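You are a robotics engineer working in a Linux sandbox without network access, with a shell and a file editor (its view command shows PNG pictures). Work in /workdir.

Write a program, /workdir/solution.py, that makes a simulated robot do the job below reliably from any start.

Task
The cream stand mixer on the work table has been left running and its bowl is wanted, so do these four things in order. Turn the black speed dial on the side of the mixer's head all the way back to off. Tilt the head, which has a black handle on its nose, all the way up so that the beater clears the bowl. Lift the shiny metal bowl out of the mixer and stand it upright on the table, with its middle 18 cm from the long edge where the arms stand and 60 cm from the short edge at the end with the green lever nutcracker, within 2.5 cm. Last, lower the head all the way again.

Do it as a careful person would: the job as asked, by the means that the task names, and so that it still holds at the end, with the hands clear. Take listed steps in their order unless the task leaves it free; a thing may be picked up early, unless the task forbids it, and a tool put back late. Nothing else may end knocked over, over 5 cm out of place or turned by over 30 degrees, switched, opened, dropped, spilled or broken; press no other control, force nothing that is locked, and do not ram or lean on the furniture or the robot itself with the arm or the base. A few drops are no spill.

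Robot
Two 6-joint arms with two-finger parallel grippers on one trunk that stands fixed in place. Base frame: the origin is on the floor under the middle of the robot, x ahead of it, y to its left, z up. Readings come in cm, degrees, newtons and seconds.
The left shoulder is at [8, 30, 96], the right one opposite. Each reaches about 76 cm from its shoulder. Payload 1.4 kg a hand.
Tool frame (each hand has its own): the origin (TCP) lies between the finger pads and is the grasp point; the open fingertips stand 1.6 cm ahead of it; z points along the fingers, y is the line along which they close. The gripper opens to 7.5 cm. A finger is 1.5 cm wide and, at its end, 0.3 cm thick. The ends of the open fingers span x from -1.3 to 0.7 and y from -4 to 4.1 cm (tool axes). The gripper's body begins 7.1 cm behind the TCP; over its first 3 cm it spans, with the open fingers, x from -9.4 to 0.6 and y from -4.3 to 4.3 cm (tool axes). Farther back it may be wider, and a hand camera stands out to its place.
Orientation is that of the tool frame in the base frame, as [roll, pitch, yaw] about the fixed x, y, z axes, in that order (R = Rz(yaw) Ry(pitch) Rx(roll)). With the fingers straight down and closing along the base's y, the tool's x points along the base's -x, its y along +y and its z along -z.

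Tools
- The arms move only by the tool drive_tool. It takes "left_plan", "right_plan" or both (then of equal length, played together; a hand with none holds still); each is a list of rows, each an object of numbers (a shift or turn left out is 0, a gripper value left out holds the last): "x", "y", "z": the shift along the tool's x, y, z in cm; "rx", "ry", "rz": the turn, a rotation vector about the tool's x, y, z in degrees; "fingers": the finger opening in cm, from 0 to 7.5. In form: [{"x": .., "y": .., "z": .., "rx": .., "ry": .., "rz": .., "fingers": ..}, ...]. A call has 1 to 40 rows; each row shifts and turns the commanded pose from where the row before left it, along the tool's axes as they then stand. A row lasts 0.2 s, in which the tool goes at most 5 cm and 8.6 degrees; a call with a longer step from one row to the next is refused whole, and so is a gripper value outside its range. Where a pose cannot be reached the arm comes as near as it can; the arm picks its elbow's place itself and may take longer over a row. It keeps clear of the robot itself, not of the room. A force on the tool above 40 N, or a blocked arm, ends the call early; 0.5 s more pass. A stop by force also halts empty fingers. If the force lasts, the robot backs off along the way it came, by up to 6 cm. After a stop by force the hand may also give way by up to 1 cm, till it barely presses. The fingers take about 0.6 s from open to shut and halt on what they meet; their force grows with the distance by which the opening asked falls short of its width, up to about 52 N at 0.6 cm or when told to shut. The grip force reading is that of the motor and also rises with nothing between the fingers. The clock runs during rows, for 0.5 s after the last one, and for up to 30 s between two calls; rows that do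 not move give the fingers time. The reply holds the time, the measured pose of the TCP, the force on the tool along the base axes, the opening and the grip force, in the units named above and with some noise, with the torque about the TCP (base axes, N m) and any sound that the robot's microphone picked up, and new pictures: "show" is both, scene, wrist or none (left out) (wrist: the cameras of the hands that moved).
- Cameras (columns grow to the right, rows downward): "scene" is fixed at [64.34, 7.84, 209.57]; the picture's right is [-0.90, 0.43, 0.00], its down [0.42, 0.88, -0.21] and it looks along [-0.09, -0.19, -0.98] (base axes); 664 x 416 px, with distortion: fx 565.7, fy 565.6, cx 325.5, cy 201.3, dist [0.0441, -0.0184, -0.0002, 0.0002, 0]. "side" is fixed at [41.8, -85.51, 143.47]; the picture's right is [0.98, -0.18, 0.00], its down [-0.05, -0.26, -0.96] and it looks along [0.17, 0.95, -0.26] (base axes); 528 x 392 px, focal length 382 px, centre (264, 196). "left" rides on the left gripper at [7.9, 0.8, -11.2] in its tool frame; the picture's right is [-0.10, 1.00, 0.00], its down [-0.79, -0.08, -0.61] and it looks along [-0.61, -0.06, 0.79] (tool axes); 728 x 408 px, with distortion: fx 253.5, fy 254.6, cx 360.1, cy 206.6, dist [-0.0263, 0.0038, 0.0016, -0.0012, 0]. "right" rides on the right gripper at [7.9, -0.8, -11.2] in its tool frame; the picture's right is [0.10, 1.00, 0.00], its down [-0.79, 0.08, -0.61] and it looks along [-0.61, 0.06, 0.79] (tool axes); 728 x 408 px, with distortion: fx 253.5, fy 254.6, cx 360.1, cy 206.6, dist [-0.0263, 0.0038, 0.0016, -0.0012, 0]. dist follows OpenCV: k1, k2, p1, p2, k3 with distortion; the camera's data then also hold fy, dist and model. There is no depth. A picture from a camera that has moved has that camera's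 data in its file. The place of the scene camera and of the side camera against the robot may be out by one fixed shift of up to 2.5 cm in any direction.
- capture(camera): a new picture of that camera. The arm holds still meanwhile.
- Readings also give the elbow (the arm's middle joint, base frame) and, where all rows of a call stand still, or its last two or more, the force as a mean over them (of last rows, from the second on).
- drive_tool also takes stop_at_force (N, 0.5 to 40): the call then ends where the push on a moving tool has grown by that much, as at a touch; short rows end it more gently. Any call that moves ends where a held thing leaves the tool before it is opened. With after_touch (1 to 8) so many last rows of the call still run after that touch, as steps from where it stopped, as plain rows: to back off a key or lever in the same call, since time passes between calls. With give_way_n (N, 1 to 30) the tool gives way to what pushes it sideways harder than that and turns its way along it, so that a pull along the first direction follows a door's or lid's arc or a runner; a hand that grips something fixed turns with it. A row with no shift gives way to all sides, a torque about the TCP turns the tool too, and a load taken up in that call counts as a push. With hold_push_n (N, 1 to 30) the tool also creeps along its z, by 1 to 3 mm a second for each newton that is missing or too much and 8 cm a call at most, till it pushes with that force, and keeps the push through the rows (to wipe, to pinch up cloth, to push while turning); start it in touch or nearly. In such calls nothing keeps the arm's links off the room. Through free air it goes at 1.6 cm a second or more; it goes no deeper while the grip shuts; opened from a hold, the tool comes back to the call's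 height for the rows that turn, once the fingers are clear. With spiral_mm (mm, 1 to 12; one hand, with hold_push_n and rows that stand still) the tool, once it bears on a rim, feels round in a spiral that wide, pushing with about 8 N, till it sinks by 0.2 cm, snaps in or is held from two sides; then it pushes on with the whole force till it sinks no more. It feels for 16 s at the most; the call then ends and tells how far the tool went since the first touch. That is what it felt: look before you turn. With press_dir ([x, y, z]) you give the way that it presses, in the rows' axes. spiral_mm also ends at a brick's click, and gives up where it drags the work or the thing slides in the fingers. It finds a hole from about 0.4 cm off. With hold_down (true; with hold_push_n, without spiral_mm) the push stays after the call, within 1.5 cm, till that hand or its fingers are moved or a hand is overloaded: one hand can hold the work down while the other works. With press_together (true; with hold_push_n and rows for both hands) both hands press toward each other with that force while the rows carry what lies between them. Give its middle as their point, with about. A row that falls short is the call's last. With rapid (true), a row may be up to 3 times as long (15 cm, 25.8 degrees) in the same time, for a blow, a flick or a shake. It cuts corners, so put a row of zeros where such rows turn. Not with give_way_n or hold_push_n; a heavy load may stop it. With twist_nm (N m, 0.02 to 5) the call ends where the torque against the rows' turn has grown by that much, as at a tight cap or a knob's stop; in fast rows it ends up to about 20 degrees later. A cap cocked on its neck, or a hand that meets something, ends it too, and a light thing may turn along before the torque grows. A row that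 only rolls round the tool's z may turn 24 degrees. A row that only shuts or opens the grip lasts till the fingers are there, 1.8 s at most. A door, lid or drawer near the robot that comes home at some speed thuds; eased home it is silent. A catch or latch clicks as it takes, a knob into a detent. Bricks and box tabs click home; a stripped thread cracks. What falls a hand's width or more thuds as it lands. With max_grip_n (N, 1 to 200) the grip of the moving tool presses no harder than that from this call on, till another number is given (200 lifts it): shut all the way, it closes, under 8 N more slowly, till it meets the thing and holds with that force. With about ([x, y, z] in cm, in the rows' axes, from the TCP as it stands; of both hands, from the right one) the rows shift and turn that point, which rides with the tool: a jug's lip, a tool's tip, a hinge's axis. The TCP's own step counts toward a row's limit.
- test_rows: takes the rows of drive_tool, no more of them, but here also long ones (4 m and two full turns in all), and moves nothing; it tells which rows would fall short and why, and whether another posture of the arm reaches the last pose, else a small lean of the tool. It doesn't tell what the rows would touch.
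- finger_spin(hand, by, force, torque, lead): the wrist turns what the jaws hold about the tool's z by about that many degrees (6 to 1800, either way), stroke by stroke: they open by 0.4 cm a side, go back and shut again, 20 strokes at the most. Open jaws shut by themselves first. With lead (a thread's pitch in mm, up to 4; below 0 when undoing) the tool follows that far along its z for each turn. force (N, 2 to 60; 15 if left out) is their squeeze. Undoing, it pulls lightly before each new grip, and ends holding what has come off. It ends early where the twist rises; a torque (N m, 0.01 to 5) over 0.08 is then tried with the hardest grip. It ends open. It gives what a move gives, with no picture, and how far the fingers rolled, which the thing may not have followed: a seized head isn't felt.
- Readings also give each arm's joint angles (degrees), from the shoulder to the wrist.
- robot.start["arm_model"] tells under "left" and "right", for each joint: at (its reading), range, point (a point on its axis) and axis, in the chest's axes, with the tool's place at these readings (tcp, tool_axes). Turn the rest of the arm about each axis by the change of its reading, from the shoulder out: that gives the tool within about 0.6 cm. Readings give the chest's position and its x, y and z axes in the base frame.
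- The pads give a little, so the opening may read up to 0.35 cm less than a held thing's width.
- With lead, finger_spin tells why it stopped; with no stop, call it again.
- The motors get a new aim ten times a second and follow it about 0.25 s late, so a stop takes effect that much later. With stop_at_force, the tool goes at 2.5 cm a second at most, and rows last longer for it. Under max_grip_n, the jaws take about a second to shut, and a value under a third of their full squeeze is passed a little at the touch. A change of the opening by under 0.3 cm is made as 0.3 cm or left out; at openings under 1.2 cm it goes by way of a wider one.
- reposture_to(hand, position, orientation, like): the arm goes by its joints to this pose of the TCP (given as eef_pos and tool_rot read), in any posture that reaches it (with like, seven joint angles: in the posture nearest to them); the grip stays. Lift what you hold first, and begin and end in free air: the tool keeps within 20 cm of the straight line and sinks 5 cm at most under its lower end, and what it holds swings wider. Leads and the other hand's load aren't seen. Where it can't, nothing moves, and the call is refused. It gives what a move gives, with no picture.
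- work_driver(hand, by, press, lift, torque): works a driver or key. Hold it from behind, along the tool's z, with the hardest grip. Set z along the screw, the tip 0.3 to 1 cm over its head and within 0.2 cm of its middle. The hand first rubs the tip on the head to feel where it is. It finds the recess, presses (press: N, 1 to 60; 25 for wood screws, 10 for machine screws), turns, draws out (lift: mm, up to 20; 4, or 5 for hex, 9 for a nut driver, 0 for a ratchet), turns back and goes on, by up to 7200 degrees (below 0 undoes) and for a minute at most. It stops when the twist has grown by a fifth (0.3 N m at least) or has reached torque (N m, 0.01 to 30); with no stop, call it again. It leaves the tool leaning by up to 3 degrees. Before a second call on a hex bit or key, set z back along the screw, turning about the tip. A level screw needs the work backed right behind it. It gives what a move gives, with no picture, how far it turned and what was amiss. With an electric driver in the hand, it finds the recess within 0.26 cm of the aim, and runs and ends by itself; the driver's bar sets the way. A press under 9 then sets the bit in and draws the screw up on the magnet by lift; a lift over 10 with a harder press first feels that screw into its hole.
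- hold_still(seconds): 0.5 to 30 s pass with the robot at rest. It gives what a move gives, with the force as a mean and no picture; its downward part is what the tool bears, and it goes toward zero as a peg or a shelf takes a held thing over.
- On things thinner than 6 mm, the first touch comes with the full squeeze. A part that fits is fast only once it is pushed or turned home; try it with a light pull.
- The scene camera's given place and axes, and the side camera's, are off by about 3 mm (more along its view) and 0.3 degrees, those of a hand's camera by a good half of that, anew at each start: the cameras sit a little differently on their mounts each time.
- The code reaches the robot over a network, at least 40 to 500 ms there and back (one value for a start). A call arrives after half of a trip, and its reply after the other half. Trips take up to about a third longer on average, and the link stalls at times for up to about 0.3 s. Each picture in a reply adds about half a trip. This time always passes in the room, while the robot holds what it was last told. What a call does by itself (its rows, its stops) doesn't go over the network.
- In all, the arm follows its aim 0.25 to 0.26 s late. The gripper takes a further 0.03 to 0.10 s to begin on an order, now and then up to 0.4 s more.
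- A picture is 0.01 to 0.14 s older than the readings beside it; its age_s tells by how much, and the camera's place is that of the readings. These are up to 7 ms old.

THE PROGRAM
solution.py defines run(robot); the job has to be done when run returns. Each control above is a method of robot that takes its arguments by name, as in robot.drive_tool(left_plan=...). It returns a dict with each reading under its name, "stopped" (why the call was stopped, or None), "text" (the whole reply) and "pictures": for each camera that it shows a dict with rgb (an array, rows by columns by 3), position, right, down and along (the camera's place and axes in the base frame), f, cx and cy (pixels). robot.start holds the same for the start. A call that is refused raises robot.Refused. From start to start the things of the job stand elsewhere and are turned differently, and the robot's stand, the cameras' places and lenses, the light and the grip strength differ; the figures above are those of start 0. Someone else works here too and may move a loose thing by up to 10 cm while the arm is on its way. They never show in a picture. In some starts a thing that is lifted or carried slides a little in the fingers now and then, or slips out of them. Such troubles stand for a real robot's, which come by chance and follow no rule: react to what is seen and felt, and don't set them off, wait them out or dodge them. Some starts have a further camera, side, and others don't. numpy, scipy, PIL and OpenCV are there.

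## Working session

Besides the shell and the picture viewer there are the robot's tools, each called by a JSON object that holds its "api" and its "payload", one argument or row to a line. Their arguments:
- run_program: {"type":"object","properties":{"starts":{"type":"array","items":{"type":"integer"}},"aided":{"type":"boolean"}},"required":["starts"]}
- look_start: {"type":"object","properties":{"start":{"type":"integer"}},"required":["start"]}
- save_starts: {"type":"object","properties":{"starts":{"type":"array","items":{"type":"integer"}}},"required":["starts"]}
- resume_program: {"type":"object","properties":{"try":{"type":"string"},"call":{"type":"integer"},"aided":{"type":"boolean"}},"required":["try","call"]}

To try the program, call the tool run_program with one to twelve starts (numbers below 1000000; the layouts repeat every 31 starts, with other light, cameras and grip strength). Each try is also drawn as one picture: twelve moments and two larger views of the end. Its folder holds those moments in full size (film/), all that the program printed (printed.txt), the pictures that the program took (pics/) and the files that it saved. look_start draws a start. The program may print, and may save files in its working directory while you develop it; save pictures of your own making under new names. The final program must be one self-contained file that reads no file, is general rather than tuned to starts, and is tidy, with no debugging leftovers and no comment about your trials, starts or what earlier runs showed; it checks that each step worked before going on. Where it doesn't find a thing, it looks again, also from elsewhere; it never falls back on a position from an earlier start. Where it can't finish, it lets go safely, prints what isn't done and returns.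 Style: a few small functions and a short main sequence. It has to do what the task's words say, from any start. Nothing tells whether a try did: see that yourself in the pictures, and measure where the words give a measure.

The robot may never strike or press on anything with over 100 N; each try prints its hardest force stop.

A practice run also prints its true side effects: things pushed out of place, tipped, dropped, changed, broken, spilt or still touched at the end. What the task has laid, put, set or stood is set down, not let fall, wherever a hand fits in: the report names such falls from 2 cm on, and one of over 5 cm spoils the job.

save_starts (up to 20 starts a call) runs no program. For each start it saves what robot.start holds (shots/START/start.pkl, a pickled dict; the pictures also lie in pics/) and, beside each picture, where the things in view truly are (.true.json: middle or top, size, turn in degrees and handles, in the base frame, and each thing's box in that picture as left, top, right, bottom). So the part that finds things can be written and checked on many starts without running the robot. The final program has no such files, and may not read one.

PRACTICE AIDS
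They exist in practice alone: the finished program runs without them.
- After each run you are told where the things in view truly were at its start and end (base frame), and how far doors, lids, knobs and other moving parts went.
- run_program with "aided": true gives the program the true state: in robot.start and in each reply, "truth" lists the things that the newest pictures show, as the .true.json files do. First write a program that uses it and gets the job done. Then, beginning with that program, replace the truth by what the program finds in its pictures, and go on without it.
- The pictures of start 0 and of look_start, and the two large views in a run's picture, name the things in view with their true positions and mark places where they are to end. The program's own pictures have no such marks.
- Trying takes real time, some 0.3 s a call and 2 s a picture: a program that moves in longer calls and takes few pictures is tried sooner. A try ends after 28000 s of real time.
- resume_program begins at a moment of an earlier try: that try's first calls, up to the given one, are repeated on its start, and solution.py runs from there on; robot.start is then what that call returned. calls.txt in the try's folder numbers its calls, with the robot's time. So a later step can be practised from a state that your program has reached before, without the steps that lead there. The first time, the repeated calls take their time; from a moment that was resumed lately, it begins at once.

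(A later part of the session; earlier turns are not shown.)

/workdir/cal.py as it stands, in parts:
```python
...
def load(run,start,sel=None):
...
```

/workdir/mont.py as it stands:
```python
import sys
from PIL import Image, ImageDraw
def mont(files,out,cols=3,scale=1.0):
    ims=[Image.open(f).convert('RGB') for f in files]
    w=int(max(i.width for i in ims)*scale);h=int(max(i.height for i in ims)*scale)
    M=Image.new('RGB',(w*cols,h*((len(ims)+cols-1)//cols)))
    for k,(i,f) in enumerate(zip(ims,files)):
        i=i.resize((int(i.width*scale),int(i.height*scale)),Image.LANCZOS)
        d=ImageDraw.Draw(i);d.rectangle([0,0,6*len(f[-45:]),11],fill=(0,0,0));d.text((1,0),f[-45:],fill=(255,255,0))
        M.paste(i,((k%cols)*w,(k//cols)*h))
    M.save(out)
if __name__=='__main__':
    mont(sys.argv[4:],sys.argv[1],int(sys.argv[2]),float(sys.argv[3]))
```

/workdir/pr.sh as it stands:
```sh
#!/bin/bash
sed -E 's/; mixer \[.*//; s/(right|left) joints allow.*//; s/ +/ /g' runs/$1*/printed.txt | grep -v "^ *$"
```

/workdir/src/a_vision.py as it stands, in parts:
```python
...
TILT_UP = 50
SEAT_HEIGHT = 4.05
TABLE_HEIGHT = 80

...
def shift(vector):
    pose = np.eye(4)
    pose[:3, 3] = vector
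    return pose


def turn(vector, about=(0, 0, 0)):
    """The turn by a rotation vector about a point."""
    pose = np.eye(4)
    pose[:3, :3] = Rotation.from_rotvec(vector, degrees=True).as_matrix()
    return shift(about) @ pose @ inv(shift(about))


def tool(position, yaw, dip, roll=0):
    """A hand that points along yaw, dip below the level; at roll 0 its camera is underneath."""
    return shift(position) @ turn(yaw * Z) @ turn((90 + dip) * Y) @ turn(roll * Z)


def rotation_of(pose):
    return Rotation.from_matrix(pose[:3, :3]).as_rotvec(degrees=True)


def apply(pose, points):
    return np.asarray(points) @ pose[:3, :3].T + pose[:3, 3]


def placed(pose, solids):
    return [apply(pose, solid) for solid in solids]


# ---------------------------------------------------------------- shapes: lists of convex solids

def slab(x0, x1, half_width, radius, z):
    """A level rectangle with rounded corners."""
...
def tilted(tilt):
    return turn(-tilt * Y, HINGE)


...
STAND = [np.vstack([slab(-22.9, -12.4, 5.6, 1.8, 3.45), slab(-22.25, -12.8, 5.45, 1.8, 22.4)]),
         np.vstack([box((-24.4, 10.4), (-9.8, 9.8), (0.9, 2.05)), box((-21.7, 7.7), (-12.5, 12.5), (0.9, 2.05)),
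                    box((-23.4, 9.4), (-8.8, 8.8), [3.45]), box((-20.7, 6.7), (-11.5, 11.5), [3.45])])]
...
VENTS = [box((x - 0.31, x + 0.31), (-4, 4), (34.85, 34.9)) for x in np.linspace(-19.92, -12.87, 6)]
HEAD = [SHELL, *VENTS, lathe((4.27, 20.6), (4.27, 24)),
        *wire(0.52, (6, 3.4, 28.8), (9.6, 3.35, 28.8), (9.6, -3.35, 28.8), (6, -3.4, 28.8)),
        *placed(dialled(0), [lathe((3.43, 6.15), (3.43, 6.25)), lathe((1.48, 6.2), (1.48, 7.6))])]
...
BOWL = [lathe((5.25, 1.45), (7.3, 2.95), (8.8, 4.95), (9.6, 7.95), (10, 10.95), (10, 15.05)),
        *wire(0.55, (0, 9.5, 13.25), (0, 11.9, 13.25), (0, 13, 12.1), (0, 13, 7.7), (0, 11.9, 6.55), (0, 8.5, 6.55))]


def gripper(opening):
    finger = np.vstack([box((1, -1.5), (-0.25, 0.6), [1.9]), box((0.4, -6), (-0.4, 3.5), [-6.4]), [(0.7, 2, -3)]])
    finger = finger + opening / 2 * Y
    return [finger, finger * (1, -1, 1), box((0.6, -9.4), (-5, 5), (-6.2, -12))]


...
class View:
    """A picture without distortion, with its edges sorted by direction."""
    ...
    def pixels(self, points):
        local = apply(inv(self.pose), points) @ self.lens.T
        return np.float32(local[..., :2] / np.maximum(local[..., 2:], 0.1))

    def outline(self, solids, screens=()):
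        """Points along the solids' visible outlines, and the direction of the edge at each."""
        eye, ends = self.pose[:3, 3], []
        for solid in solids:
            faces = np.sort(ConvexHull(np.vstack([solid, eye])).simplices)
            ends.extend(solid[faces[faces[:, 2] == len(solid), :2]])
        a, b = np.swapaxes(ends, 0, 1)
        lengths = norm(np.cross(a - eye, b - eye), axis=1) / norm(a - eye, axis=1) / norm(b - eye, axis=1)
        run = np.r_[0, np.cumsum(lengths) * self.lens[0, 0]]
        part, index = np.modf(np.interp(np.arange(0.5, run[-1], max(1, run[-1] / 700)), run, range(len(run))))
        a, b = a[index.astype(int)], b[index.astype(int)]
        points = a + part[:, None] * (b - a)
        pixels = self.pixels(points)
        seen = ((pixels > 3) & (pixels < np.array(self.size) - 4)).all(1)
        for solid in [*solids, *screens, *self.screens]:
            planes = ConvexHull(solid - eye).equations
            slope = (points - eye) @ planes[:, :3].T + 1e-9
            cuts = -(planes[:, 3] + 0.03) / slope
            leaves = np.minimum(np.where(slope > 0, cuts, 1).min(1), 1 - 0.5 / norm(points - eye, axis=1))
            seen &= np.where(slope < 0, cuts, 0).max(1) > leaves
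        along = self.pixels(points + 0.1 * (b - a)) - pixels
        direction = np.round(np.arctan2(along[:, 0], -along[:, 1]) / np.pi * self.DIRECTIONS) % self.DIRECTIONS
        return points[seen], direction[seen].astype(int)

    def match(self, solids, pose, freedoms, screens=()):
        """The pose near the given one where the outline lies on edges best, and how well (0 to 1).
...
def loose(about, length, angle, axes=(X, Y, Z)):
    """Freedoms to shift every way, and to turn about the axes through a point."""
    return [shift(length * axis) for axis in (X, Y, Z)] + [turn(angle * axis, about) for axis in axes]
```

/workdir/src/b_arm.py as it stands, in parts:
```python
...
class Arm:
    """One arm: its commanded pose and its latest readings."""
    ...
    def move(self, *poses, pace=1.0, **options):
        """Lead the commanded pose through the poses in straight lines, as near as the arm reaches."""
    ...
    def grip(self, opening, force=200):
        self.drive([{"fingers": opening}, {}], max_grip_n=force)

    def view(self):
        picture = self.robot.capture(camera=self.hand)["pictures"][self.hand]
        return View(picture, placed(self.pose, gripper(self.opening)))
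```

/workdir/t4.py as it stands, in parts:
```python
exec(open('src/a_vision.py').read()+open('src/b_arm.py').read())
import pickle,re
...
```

```bash
cd /workdir && ./pr.sh 007; ls runs/007_start2/pics; cat runs/005_start2/calls.txt | tail -30; cat runs/005_start2/solution.py | sed -n '/^def mixer_solids/,/^# ---- debug/p'
```

```text
 [1] r 69.5 at [ 69.52 -20.04 128.52] err [ 1.08 -0.5 -0.54] [ 0.3 -0.7 -2.3] F [-1.1 -0.6 0.1] [0. 0.17 0.08] w 5.51 q [3, 48, 16, 22, 60, -34] 
 [2] r 70.7 at [ 63.63 -25.32 127.07] err [ 1.56 -0.28 -0.75] [ 0.1 -1.9 -3.2] F [5.5 0.3 2.9] [-0.02 0.04 -0.08] w 5.51 q [-2, 18, 70, -6, 57, -33] 
 [3] l 72.5 at [ 38.26 36.03 107.43] err [ 0.26 0.03 -0.57] [0.3 1.1 0.4] F [-4. -1.5 -5.2] [ 0.01 -0.07 0.08] w 7.49 q [-11, 8, 73, 80, 87, -10] 
 [4] pic left dial 0.0; head 49.9; bowl [62.8, -15.7, 91.6] yaw -135.0 tilt 0 foot 84.0
 [5] l 74.3 at [ 36.01 42.02 112.41] err [0.01 0.03 0.46] [ 0.3 -0. 0.5] F [-4.8 -4.1 -7.1] [ 0.1 -0.04 0.09] w 7.49 q [-25, 8, 62, 88, 77, -31] 
 [6] pic left dial 0.0; head 49.9; bowl [62.8, -15.7, 91.6] yaw -135.0 tilt 0 foot 84.0
 [7] r 77.4 at [ 49.32 -31.82 99.04] err [ 2.02 0.48 -0.18] [-0.3 -3.6 -3.5] F [1.4 1.1 1.4] [-0.02 0.01 -0.05] w 5.51 q [-18, 6, 117, 6, 38, -35] 
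 [8] pic right dial 0.0; head 49.9; bowl [62.8, -15.7, 91.6] yaw -135.0 tilt 0 foot 84.0
 match 21 -> [ 64.09 -13.8 78.01] d [-0.81 0.9 -0.29] [-0.4 2.3 1.1] fit 0.271
 [9] r 80.9 at [ 54.98 -25.79 95.02] err [ 1.79 -0.06 -0.64] [ 0.3 -2.1 -3. ] F [-8.8 1.9 -0.1] [-0.05 -0.03 0.03] w 5.51 q [-7, 19, 109, -2, 46, -27] 
 [10] pic right dial 0.0; head 49.9; bowl [62.8, -15.7, 91.6] yaw -135.0 tilt 0 foot 84.0
 match 21 -> [ 64.34 -13.93 78.07] d [ 0.25 -0.13 0.06] [-0.6 0. 0. ] fit 0.247
 [11] r 84.2 at [ 58.67 -23.22 92.4 ] err [ 1.84 -0.62 -0.88] [ 0.5 -0.7 -3.5] F [-4.9 -1.8 0. ] [ 0.03 -0.03 0.12] w 5.51 q [-2, 28, 102, -4, 50, -28] 
 [12] r 85.3 at [ 57.39 -22.05 93.54] err [ 3. -0.38 -0.9 ] [-0.3 -2.8 -3.3] F [ 7.1 -1.1 -0.6] [-0.08 -0.09 0.01] w 5.51 q [-2, 26, 102, -2, 48, -24] 
 [13] r 86.1 at [ 56.38 -22.11 93.52] err [ 2.91 -0.08 -0.96] [ 0.2 -2.3 -3.6] F [ 4. -0.5 -1.7] [ 0.02 -0.03 -0.04] w 5.51 q [-2, 24, 104, 0, 48, -26] 
 [14] r 87.1 at [ 57.03 -22.38 94.45] err [ 2.49 0.02 -1.43] [-0. -1.3 -3.3] F [ 2.7 1.2 -2. ] [-0.01 0.04 -0.13] w 5.51 q [-2, 25, 102, 2, 48, -27] 
 [15] pic right dial 0.0; head 49.9; bowl [63.5, -15.4, 91.6] yaw -133.0 tilt 0 foot 84.1
 match 21 -> [ 64.86 -14.03 78.23] d [ 0.52 -0.1 0.17] [ 0.6 -0.9 -0.9] fit 0.199
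TCP [-0.11 11.81 15.95]
 [16] r 90.5 at [ 57.06 -22.53 94.53] err [ 2.52 -0.13 -1.35] [-0.1 -1.3 -3.5] F [-0.4 1. 0.3] [ 0.15 0.06 -0.14] w 0.9 q [-2, 25, 101, 2, 48, -27] 
 [17] pic right dial 0.0; head 49.9; bowl [63.3, -15.4, 91.6] yaw -136.0 tilt 0 foot 84.0
 match 21 -> [ 64.8 -14.19 78.37] d [-0.05 -0.16 0.14] [-0.6 0.7 0.5] fit 0.233
 [18] r 92.8 at [ 56.73 -22.55 94.82] err [ 2.27 -0.16 -2.54] [-0.2 -0. -3.6] F [-1.1 1.1 -4. ] [ 0.09 -0.08 -0.14] w 0.86 q [-2, 24, 100, 4, 48, -27] 
 [19] pic side dial 0.0; head 49.9; bowl [63.0, -15.5, 91.7] yaw -136.0 tilt 1 foot 83.9
 [20] r 93.9 at [ 56.5 -22.61 95.24] err [ 1.78 -0.24 -3.31] [-0.4 1.9 -3.6] F [ 0.7 0.6 -5. ] [ 0.05 -0.04 0.03] w 0.86 q [-2, 24, 100, 6, 48, -28] 
 [21] pic side dial 0.0; head 49.9; bowl [62.6, -15.6, 91.8] yaw -136.0 tilt 2 foot 83.8
 [22] r 94.8 at [ 56.66 -22.57 95.61] err [ 1.41 -0.27 -3.71] [-0.3 3.4 -3.8] F [ 4.8 0.2 -1.3] [-0.11 0.23 0. ] w 0.86 q [-2, 23, 99, 6, 48, -27] 
 [23] pic side dial 0.0; head 49.9; bowl [62.6, -15.6, 91.9] yaw -136.0 tilt 4 foot 83.6
 [24] r 95.7 at [ 56.71 -22.56 95.64] err [ 1.08 -0.29 -4.11] [-0.4 4.7 -3.9] F [-1.1 0.3 -5.3] [-0.03 0.23 -0.07] w 0.86 q [-2, 24, 99, 6, 48, -28] 
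 [25] pic side dial 0.0; head 49.9; bowl [62.6, -15.6, 91.9] yaw -136.0 tilt 4 foot 83.6
 [26] r 96.5 at [ 56.93 -22.55 95.91] err [ 0.99 -0.31 -4.23] [-0.4 5.2 -3.9] F [-1.6 1.6 -4.7] [-0.09 0.29 -0.02] w 0.86 q [-2, 24, 99, 5, 48, -28] 
 [27] pic side dial 0.0; head 49.9; bowl [62.7, -15.6, 92.0] yaw -135.0 tilt 5 foot 83.5
 [28] r 97.4 at [ 57.04 -22.51 96.02] err [ 0.98 -0.29 -4.25] [-0.3 5.1 -3.9] F [ 2.9 0.4 -4.2] [-0.13 0.28 -0.03] w 0.86 q [-2, 23, 99, 5, 48, -27] 
 [29] pic side dial 0.0; head 49.9; bowl [62.7, -15.7, 92.1] yaw -135.0 tilt 6 foot 83.4
 [30] r 98.2 at [ 57.05 -22.51 96.02] err [ 0.97 -0.27 -4.26] [-0.2 5. -3.9] F [-0.5 -0.2 -3.9] [-0.1 0.28 -0.06] w 0.86 q [-2, 24, 99, 5, 48, -27] 
 [31] pic side dial 0.0; head 49.9; bowl [62.7, -15.7, 92.1] yaw -135.0 tilt 6 foot 83.4
 [32] pic right dial 0.0; head 49.9; bowl [62.7, -15.7, 92.1] yaw -135.0 tilt 6 foot 83.4
 [33] pic left dial 0.0; head 49.9; bowl [62.7, -15.7, 92.1] yaw -135.0 tilt 6 foot 83.4
 [35] pic right dial 0.0; head 49.9; bowl [62.7, -15.7, 92.1] yaw -135.0 tilt 6 foot 83.4
081_left.json
081_left.png
083_left.json
083_left.png
086_right.json
086_right.png
088_right.json
088_right.png
094_right.json
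094_right.png
097_right.json
097_right.png
099_side.json
099_side.png
101_side.json
101_side.png
103_side.json
103_side.png
106_side.json
106_side.png
108_side.json
108_side.png
110_side.json
110_side.png
112_side.json
112_side.png
113_right.json
113_right.png
114_left.json
114_left.png
117_right.json
117_right.png
37 42.9 s drive_tool
38 44.4 s drive_tool
39 44.5 s capture
40 46.4 s drive_tool
41 47.1 s drive_tool
42 47.9 s drive_tool
43 48.7 s drive_tool
44 52.4 s drive_tool
45 52.5 s capture
46 54.9 s drive_tool
47 54.9 s capture
48 56.7 s drive_tool
49 56.7 s capture
50 58.0 s drive_tool
51 58.0 s capture
52 59.7 s drive_tool
53 59.8 s capture
54 61.0 s drive_tool
55 61.0 s capture
56 62.7 s drive_tool
57 62.8 s capture
58 64.0 s drive_tool
59 64.0 s capture
60 65.2 s drive_tool
61 65.3 s capture
62 66.8 s drive_tool
63 66.9 s capture
64 67.0 s capture
65 68.3 s drive_tool
66 68.4 s capture
def mixer_solids(tilt=0,bowl=True):
    return STAND+placed(tilted(tilt),HEAD)+(placed(shift(SEAT_HEIGHT*Z),BOWL) if bowl else [])
def run(robot):
    T={t['name']:t for t in robot.start['truth']}
    M=shift(np.r_[np.array(T['stand mixer head']['pivot'][:2])+[-14.4,14.4],80])@turn(135*Z)
    A=Arm(robot,'right')
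    def look(M,k=1,tilt=0):
        v=A.view();return v.match(mixer_solids(tilt),M,loose(v.pose[:3,3],1.5*k,3*k))[0],v
    def dial(v,M):
        F,sc=v.match(FIN,M@dialled(60),[M@turn(60*Y,DIAL)@inv(M)]);print('DIAL',60-rotation_of(inv(M@dialled(60))@F)[2],sc)
    A.move(tool([38,-36,97],0,60),M@tool(DIAL+20*Y,-90,0,-30));M,v=look(M);dial(v,M)
    A.grip(5.5)
    g=tool(DIAL+12*Y+.3*Z,-90,0,-30);g=tool(DIAL+8.1*Y,-90,0,-30)@shift(.3*X)
    A.move(M@g@shift(-4*Z),pace=.6);M,v=look(M,.4)
    A.settle(M@g@shift(-3.5*Z));A.move(A.command@shift(3.5*Z),pace=.3);M,v=look(M,.3);print('TCP',(inv(M)@A.pose)[:3,3])
    A.settle(M@g);A.grip(0,20);M,v=look(M,.3);print('TCP',(inv(M)@A.pose)[:3,3])
    for r in (15,30,45,60,66,72):
        A.move(M@turn(r*Y,DIAL)@g,pace=.6);robot.capture(camera='scene')
    A.grip(5.5);A.move(M@tool(DIAL+18*Y,-90,0,-90));M,v=look(M,.6);dial(v,M)
    h=tool([9.5,3.2,28.8],-90,-15,-90)
    A.move(M@tool([2,20,28.8],-100,0,-90));M,v=look(M,.6)
    A.move(M@h@shift(-8*Z));M,v=look(M,.4)
    A.settle(M@h@shift(-5*Z));A.move(A.command@shift(5*Z),pace=.3);M,v=look(M,.3);print('TCP',(inv(M)@A.pose)[:3,3])
    A.settle(M@h);A.grip(0,20);M,v=look(M,.3);print('TCP',(inv(M)@A.pose)[:3,3])
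    prev=0
    for x in (4,8,12,18,24,36,46,50,55):
        A.move(*[M@tilted(v)@h for v in np.linspace(prev,x,4)[1:]]);prev=x;robot.capture(camera='side')
    A.view();A.grip(2.5);robot.capture(camera='side')


# ---- debug
```

View /workdir/runs/007_start2/film.png

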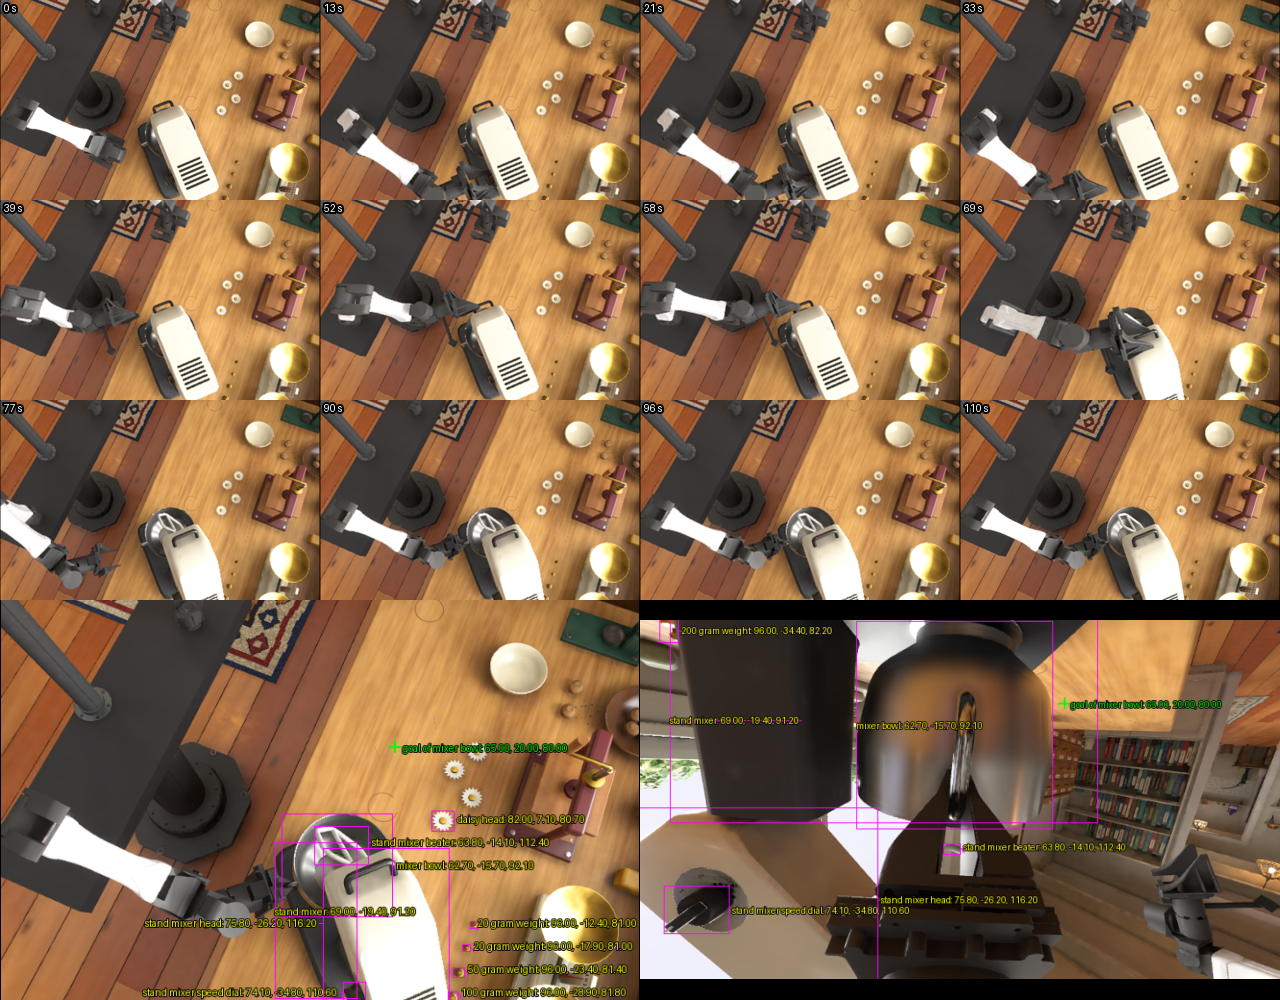

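```bash
cd /workdir && python3 mont.py tmp/m.png 2 1 runs/007_start2/pics/097_right.png runs/007_start2/pics/113_right.png runs/007_start2/pics/099_side.png runs/007_start2/pics/112_side.png runs/007_start2/pics/114_left.png runs/007_start2/pics/088_right.png
```

```text
(no output)
```

View /workdir/tmp/m.png

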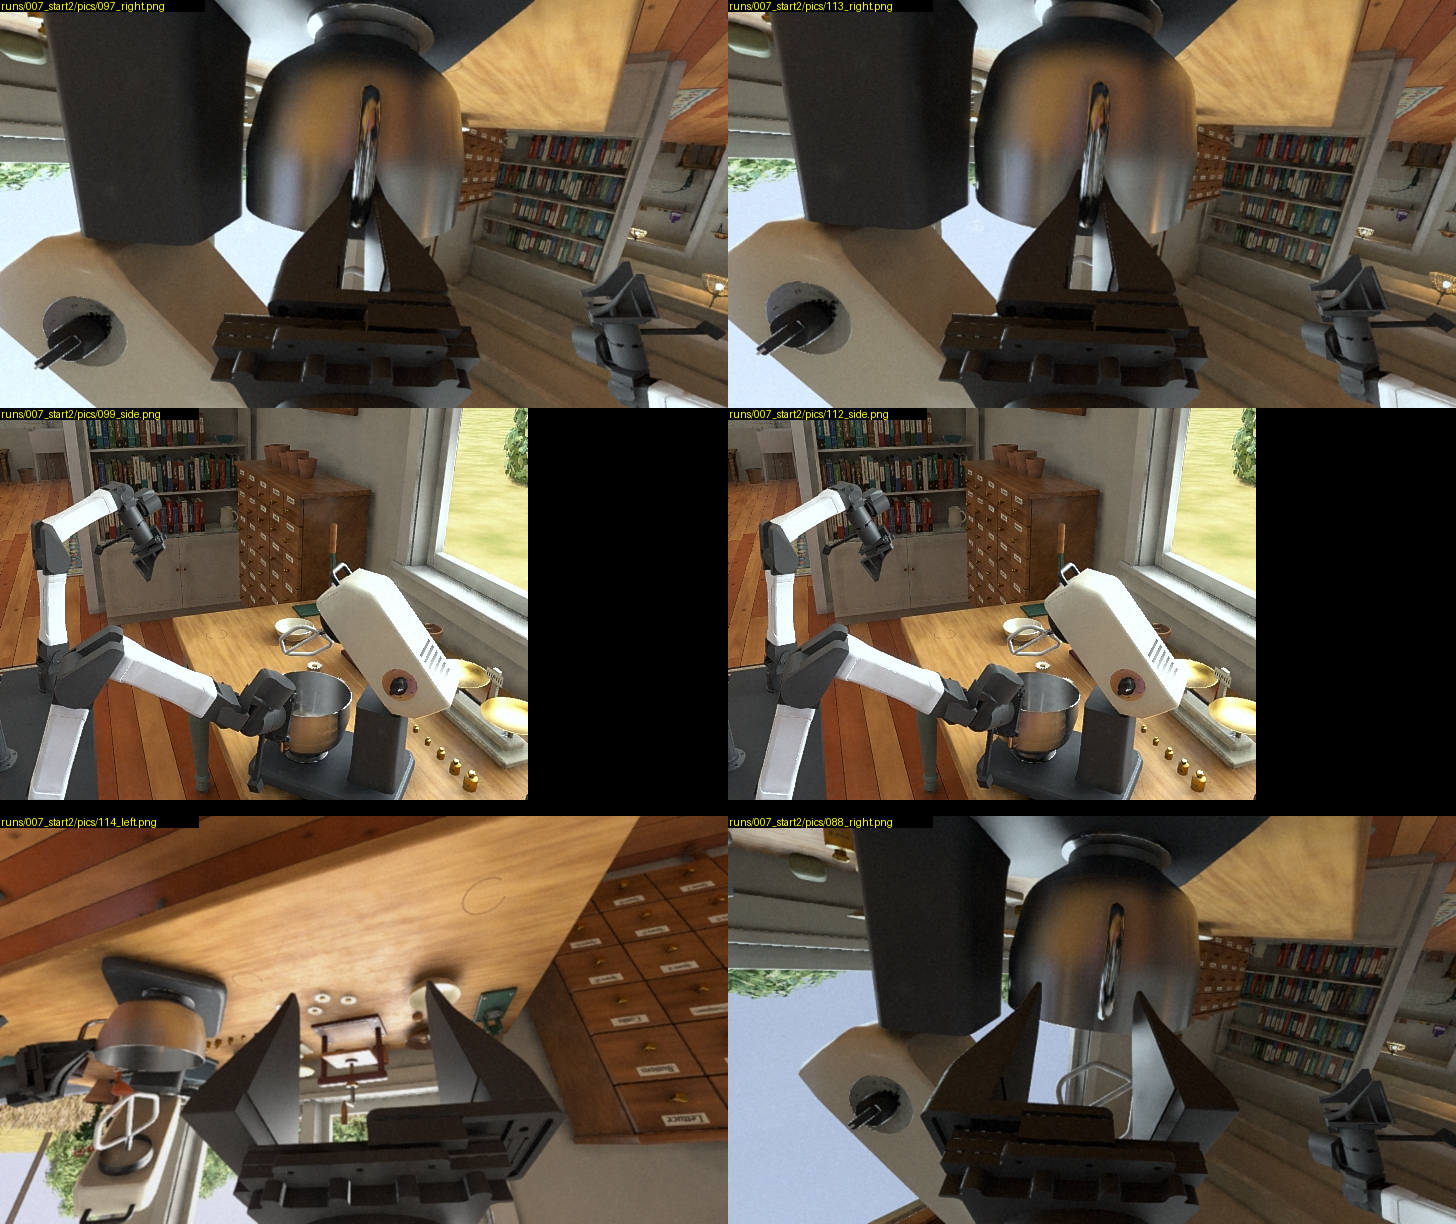

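```bash
cd /workdir && python3 mont.py tmp/m.png 4 0.55 $(for i in 1 3 5 8 10 13 17 18 21 24 27 30 33 35 37 39; do echo shots/$i/pics/000_scene.png; done)
```

```text
(no output)
```

View /workdir/tmp/m.png

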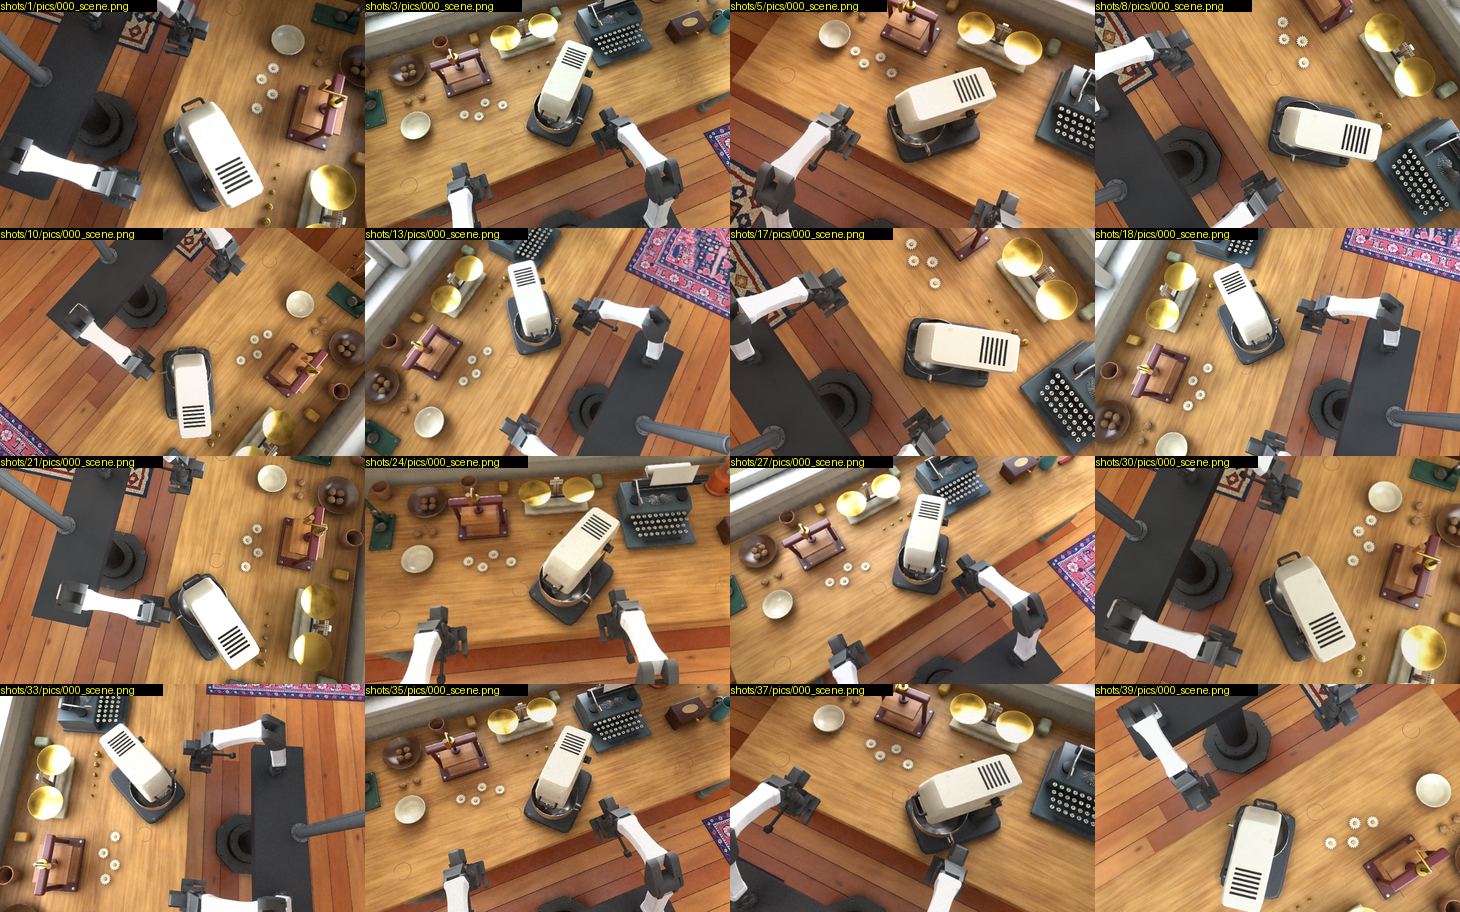

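```bash
cd /workdir && python3 - <<'E'
s=open('src/a_vision.py').read()
s=s.replace('''    def outline(self, solids, screens=()):''','''    def colours(self, points):
        """The picture's colours at a grid of points."""
        return cv2.remap(self.image, self.pixels(points), None, cv2.INTER_LINEAR, borderMode=cv2.BORDER_REPLICATE)

    def outline(self, solids, screens=()):''')
s=s.replace('''def placed(pose, solids):
    return [apply(pose, solid) for solid in solids]
''','''def placed(pose, solids):
    return [apply(pose, solid) for solid in solids]


def grid(xs, ys, z):
    return np.stack(np.meshgrid(xs, ys, z, indexing="ij"), -1)[:, :, 0]
''')
s=s.replace('''def gripper(opening):''','''SEAT = shift(4.05 * Z)


def mixer_shape(tilt=0, bowl=SEAT):
    return STAND + placed(tilted(tilt), HEAD) + ([] if bowl is None else placed(bowl, BOWL))


def gripper(opening):''').replace("SEAT_HEIGHT = 4.05\n","").replace("(0, 8.5, 6.55))]\n\n\nSEAT","(0, 8.5, 6.55))]\nSEAT")
open('src/a_vision.py','w').write(s)
open('src/c_find.py','w').write('''

# ---------------------------------------------------------------- finding

def find_mixer(view):
    """The mixer's pose, from the pale top of its head with the dark vents, and how well it fits."""
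    x, y, _ = np.moveaxis(grid(np.arange(-26, 9, 0.35), np.arange(-8.4, 8.5, 0.35), 0), -1, 0)
    pattern = (abs(x + 9) < 14.5) & (abs(y) < 6)
    for vent in VENTS:
        pattern &= (abs(x - vent[:, 0].mean()) > 0.35) | (abs(y) > 4)
    finds, field = [], grid(*[np.arange(-65, 65, 0.35)] * 2, 0)
    for yaw in range(0, 360, 5):
        frame = shift([70, 0, TABLE_HEIGHT]) @ turn(yaw * Z)
        blue = view.colours(apply(frame, field + VENTS[0][0, 2] * Z))[..., 2]
        _, likeness, _, (column, row) = cv2.minMaxLoc(cv2.matchTemplate(blue, np.float32(pattern), cv2.TM_CCOEFF_NORMED))
        finds.append((likeness, frame @ shift(field[row, column] - (x[0, 0], y[0, 0], 0))))
    guess = max(finds, key=lambda find: find[0])[1]
    return view.match(mixer_shape(), guess, loose(guess[:3, 3], 1.5, 3, [Z]))
''')
E
cat > t5.py <<'E'
exec(open('src/a_vision.py').read()+open('src/c_find.py').read())
import pickle,json,time
np.set_printoptions(precision=2,suppress=True,linewidth=170)
def true_mixer(s):
    T={t['name']:t for t in json.load(open(f'shots/{s%31}/pics/000_scene.true.json'))['things']}
    return shift(np.r_[np.array(T['stand mixer head']['pivot'][:2])+[-14.4,14.4],80])@turn(135*Z)
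for s in range(40):
    d=pickle.load(open(f'shots/{s}/start.pkl','rb'));t=time.time()
    F,sc=find_mixer(View(d['pictures']['scene']));M=true_mixer(s)
    print(s,M[:2,3],(F-M)[:3,3],rotation_of(F@inv(M)),round(float(sc),3),round(time.time()-t,1))
E
python3 t5.py
```

```text
0 [ 64.1 -12.7] [ 1.09 -0.34  0.48] [ 0.    0.   -0.44] 0.324 4.4
1 [64.1 -4.3] [-0.3  -0.2   1.84] [0.  0.  0.2] 0.35 4.2
2 [ 64.1 -14.5] [-0.77 -0.8   1.79] [ 0.   0.  -0.1] 0.328 4.7
3 [ 64.1 -13.7] [ 0.08 -0.61  0.58] [0.   0.   0.47] 0.309 4.1
4 [ 64.1 -14. ] [1.22 0.2  0.51] [0.  0.  0.1] 0.345 4.6
5 [64.1  7.6] [-0.03 -0.38  1.3 ] [0.   0.   0.31] 0.329 4.5
6 [ 64.1 -18.3] [-0.5  -0.13  1.18] [0.   0.   0.35] 0.319 4.5
7 [64.1 -3. ] [ 0.37 -0.02  1.86] [0.   0.   0.42] 0.361 3.9
8 [ 69.1 -18.5] [-0.84 -0.05  0.94] [0.   0.   0.15] 0.365 3.9
9 [64.1 -4.5] [ 0.65 -0.3   0.59] [0.   0.   0.39] 0.31 3.7
10 [ 64.1 -18. ] [-0.51 -0.07  1.41] [ 0.    0.   -0.19] 0.341 3.8
11 [64.1 -4.4] [0.4  0.64 0.8 ] [ 0.    0.   -0.21] 0.386 3.5
12 [ 64.1 -19. ] [0.58 0.31 1.31] [ 0.    0.   -0.09] 0.318 2.7
13 [ 64.1 -15. ] [ 1.18 -0.5   1.09] [0.   0.   0.02] 0.326 2.7
14 [64.1 -6.4] [0.82 0.07 1.33] [ 0.    0.   -0.05] 0.335 2.7
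15 [64.1 -6.9] [0.14 0.03 0.33] [0.   0.   0.21] 0.305 2.8
16 [64.1 -3.1] [ 1.14 -0.39  1.19] [0.   0.   0.08] 0.324 3.1
17 [64.1 -8.7] [-0.08 -0.21  1.22] [0.  0.  0.1] 0.337 2.8
18 [ 67.6 -15.1] [0.76 0.48 1.66] [0.  0.  0.2] 0.328 2.8
19 [ 64.1 -17.8] [ 0.1  -0.42  0.96] [0.   0.   0.07] 0.338 2.3
20 [64.1 -9.6] [ 0.26 -0.46  1.33] [0.   0.   0.01] 0.334 3.0
21 [ 64.1 -21.8] [ 0.49 -0.74  1.22] [0.  0.  0.3] 0.33 2.9
22 [ 64.1 -11.5] [ 0.5  -0.15  1.57] [ 0.   0.  -0.2] 0.338 2.2
23 [ 64.1 -10.5] [0.3  0.88 1.27] [ 0.    0.   -0.04] 0.336 2.7
24 [ 64.1 -13.2] [0.36 0.69 1.  ] [0.   0.   0.25] 0.331 2.9
25 [64.1 -2. ] [-0.59  0.11  1.22] [0.   0.   0.38] 0.329 2.8
26 [ 64.1 -11.3] [ 0.28 -0.8   0.95] [0.   0.   0.29] 0.306 2.8
27 [ 64.1 -16.5] [-0.05 -0.26  1.33] [ 0.    0.   -0.02] 0.327 2.2
28 [64.1 -3.5] [-0.89  0.17  1.43] [ 0.    0.   -0.31] 0.334 3.0
29 [64.1 -1.9] [0.26 0.29 1.25] [0.   0.   0.29] 0.34 2.9
30 [64.1 -1.9] [-0.09 -0.11  1.29] [0.   0.   0.22] 0.365 3.8
31 [ 64.1 -12.7] [ 0.17 -0.51  0.85] [0.   0.   0.08] 0.403 4.4
32 [64.1 -4.3] [-0.24  0.77  0.5 ] [0.   0.   0.24] 0.342 4.0
33 [ 64.1 -14.5] [-0.16  0.19  0.96] [0.   0.   0.21] 0.328 4.0
34 [ 64.1 -13.7] [1.15 0.98 0.92] [0.   0.   0.28] 0.326 3.8
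35 [ 64.1 -14. ] [-0.49  0.94  0.51] [ 0.    0.   -0.16] 0.314 4.6
36 [64.1  7.6] [-0.01  0.16  0.99] [0.   0.   0.34] 0.318 5.0
37 [ 64.1 -18.3] [ 0.14 -0.66  0.72] [0.   0.   0.25] 0.33 4.4
38 [64.1 -3. ] [0.66 0.2  1.19] [0.   0.   0.26] 0.324 4.4
39 [ 69.1 -18.5] [-0.51  0.12  1.63] [ 0.    0.   -0.02] 0.391 4.7
```

```bash
cd /workdir && cat > body.py <<'E'
def run(robot):
    L=Arm(robot,'left');L.grip(0)
    L.move(tool([36,42,122],-10,70));L.view()
    L.move(tool([40,40,116],-15,70));L.view()
E
cat > mk.sh <<'E'
#!/bin/bash
cat src/a_vision.py src/b_arm.py src/c_find.py "$@" > solution.py
E
chmod +x mk.sh; ./mk.sh body.py src/dbg.py
```

```text
(no output)
```

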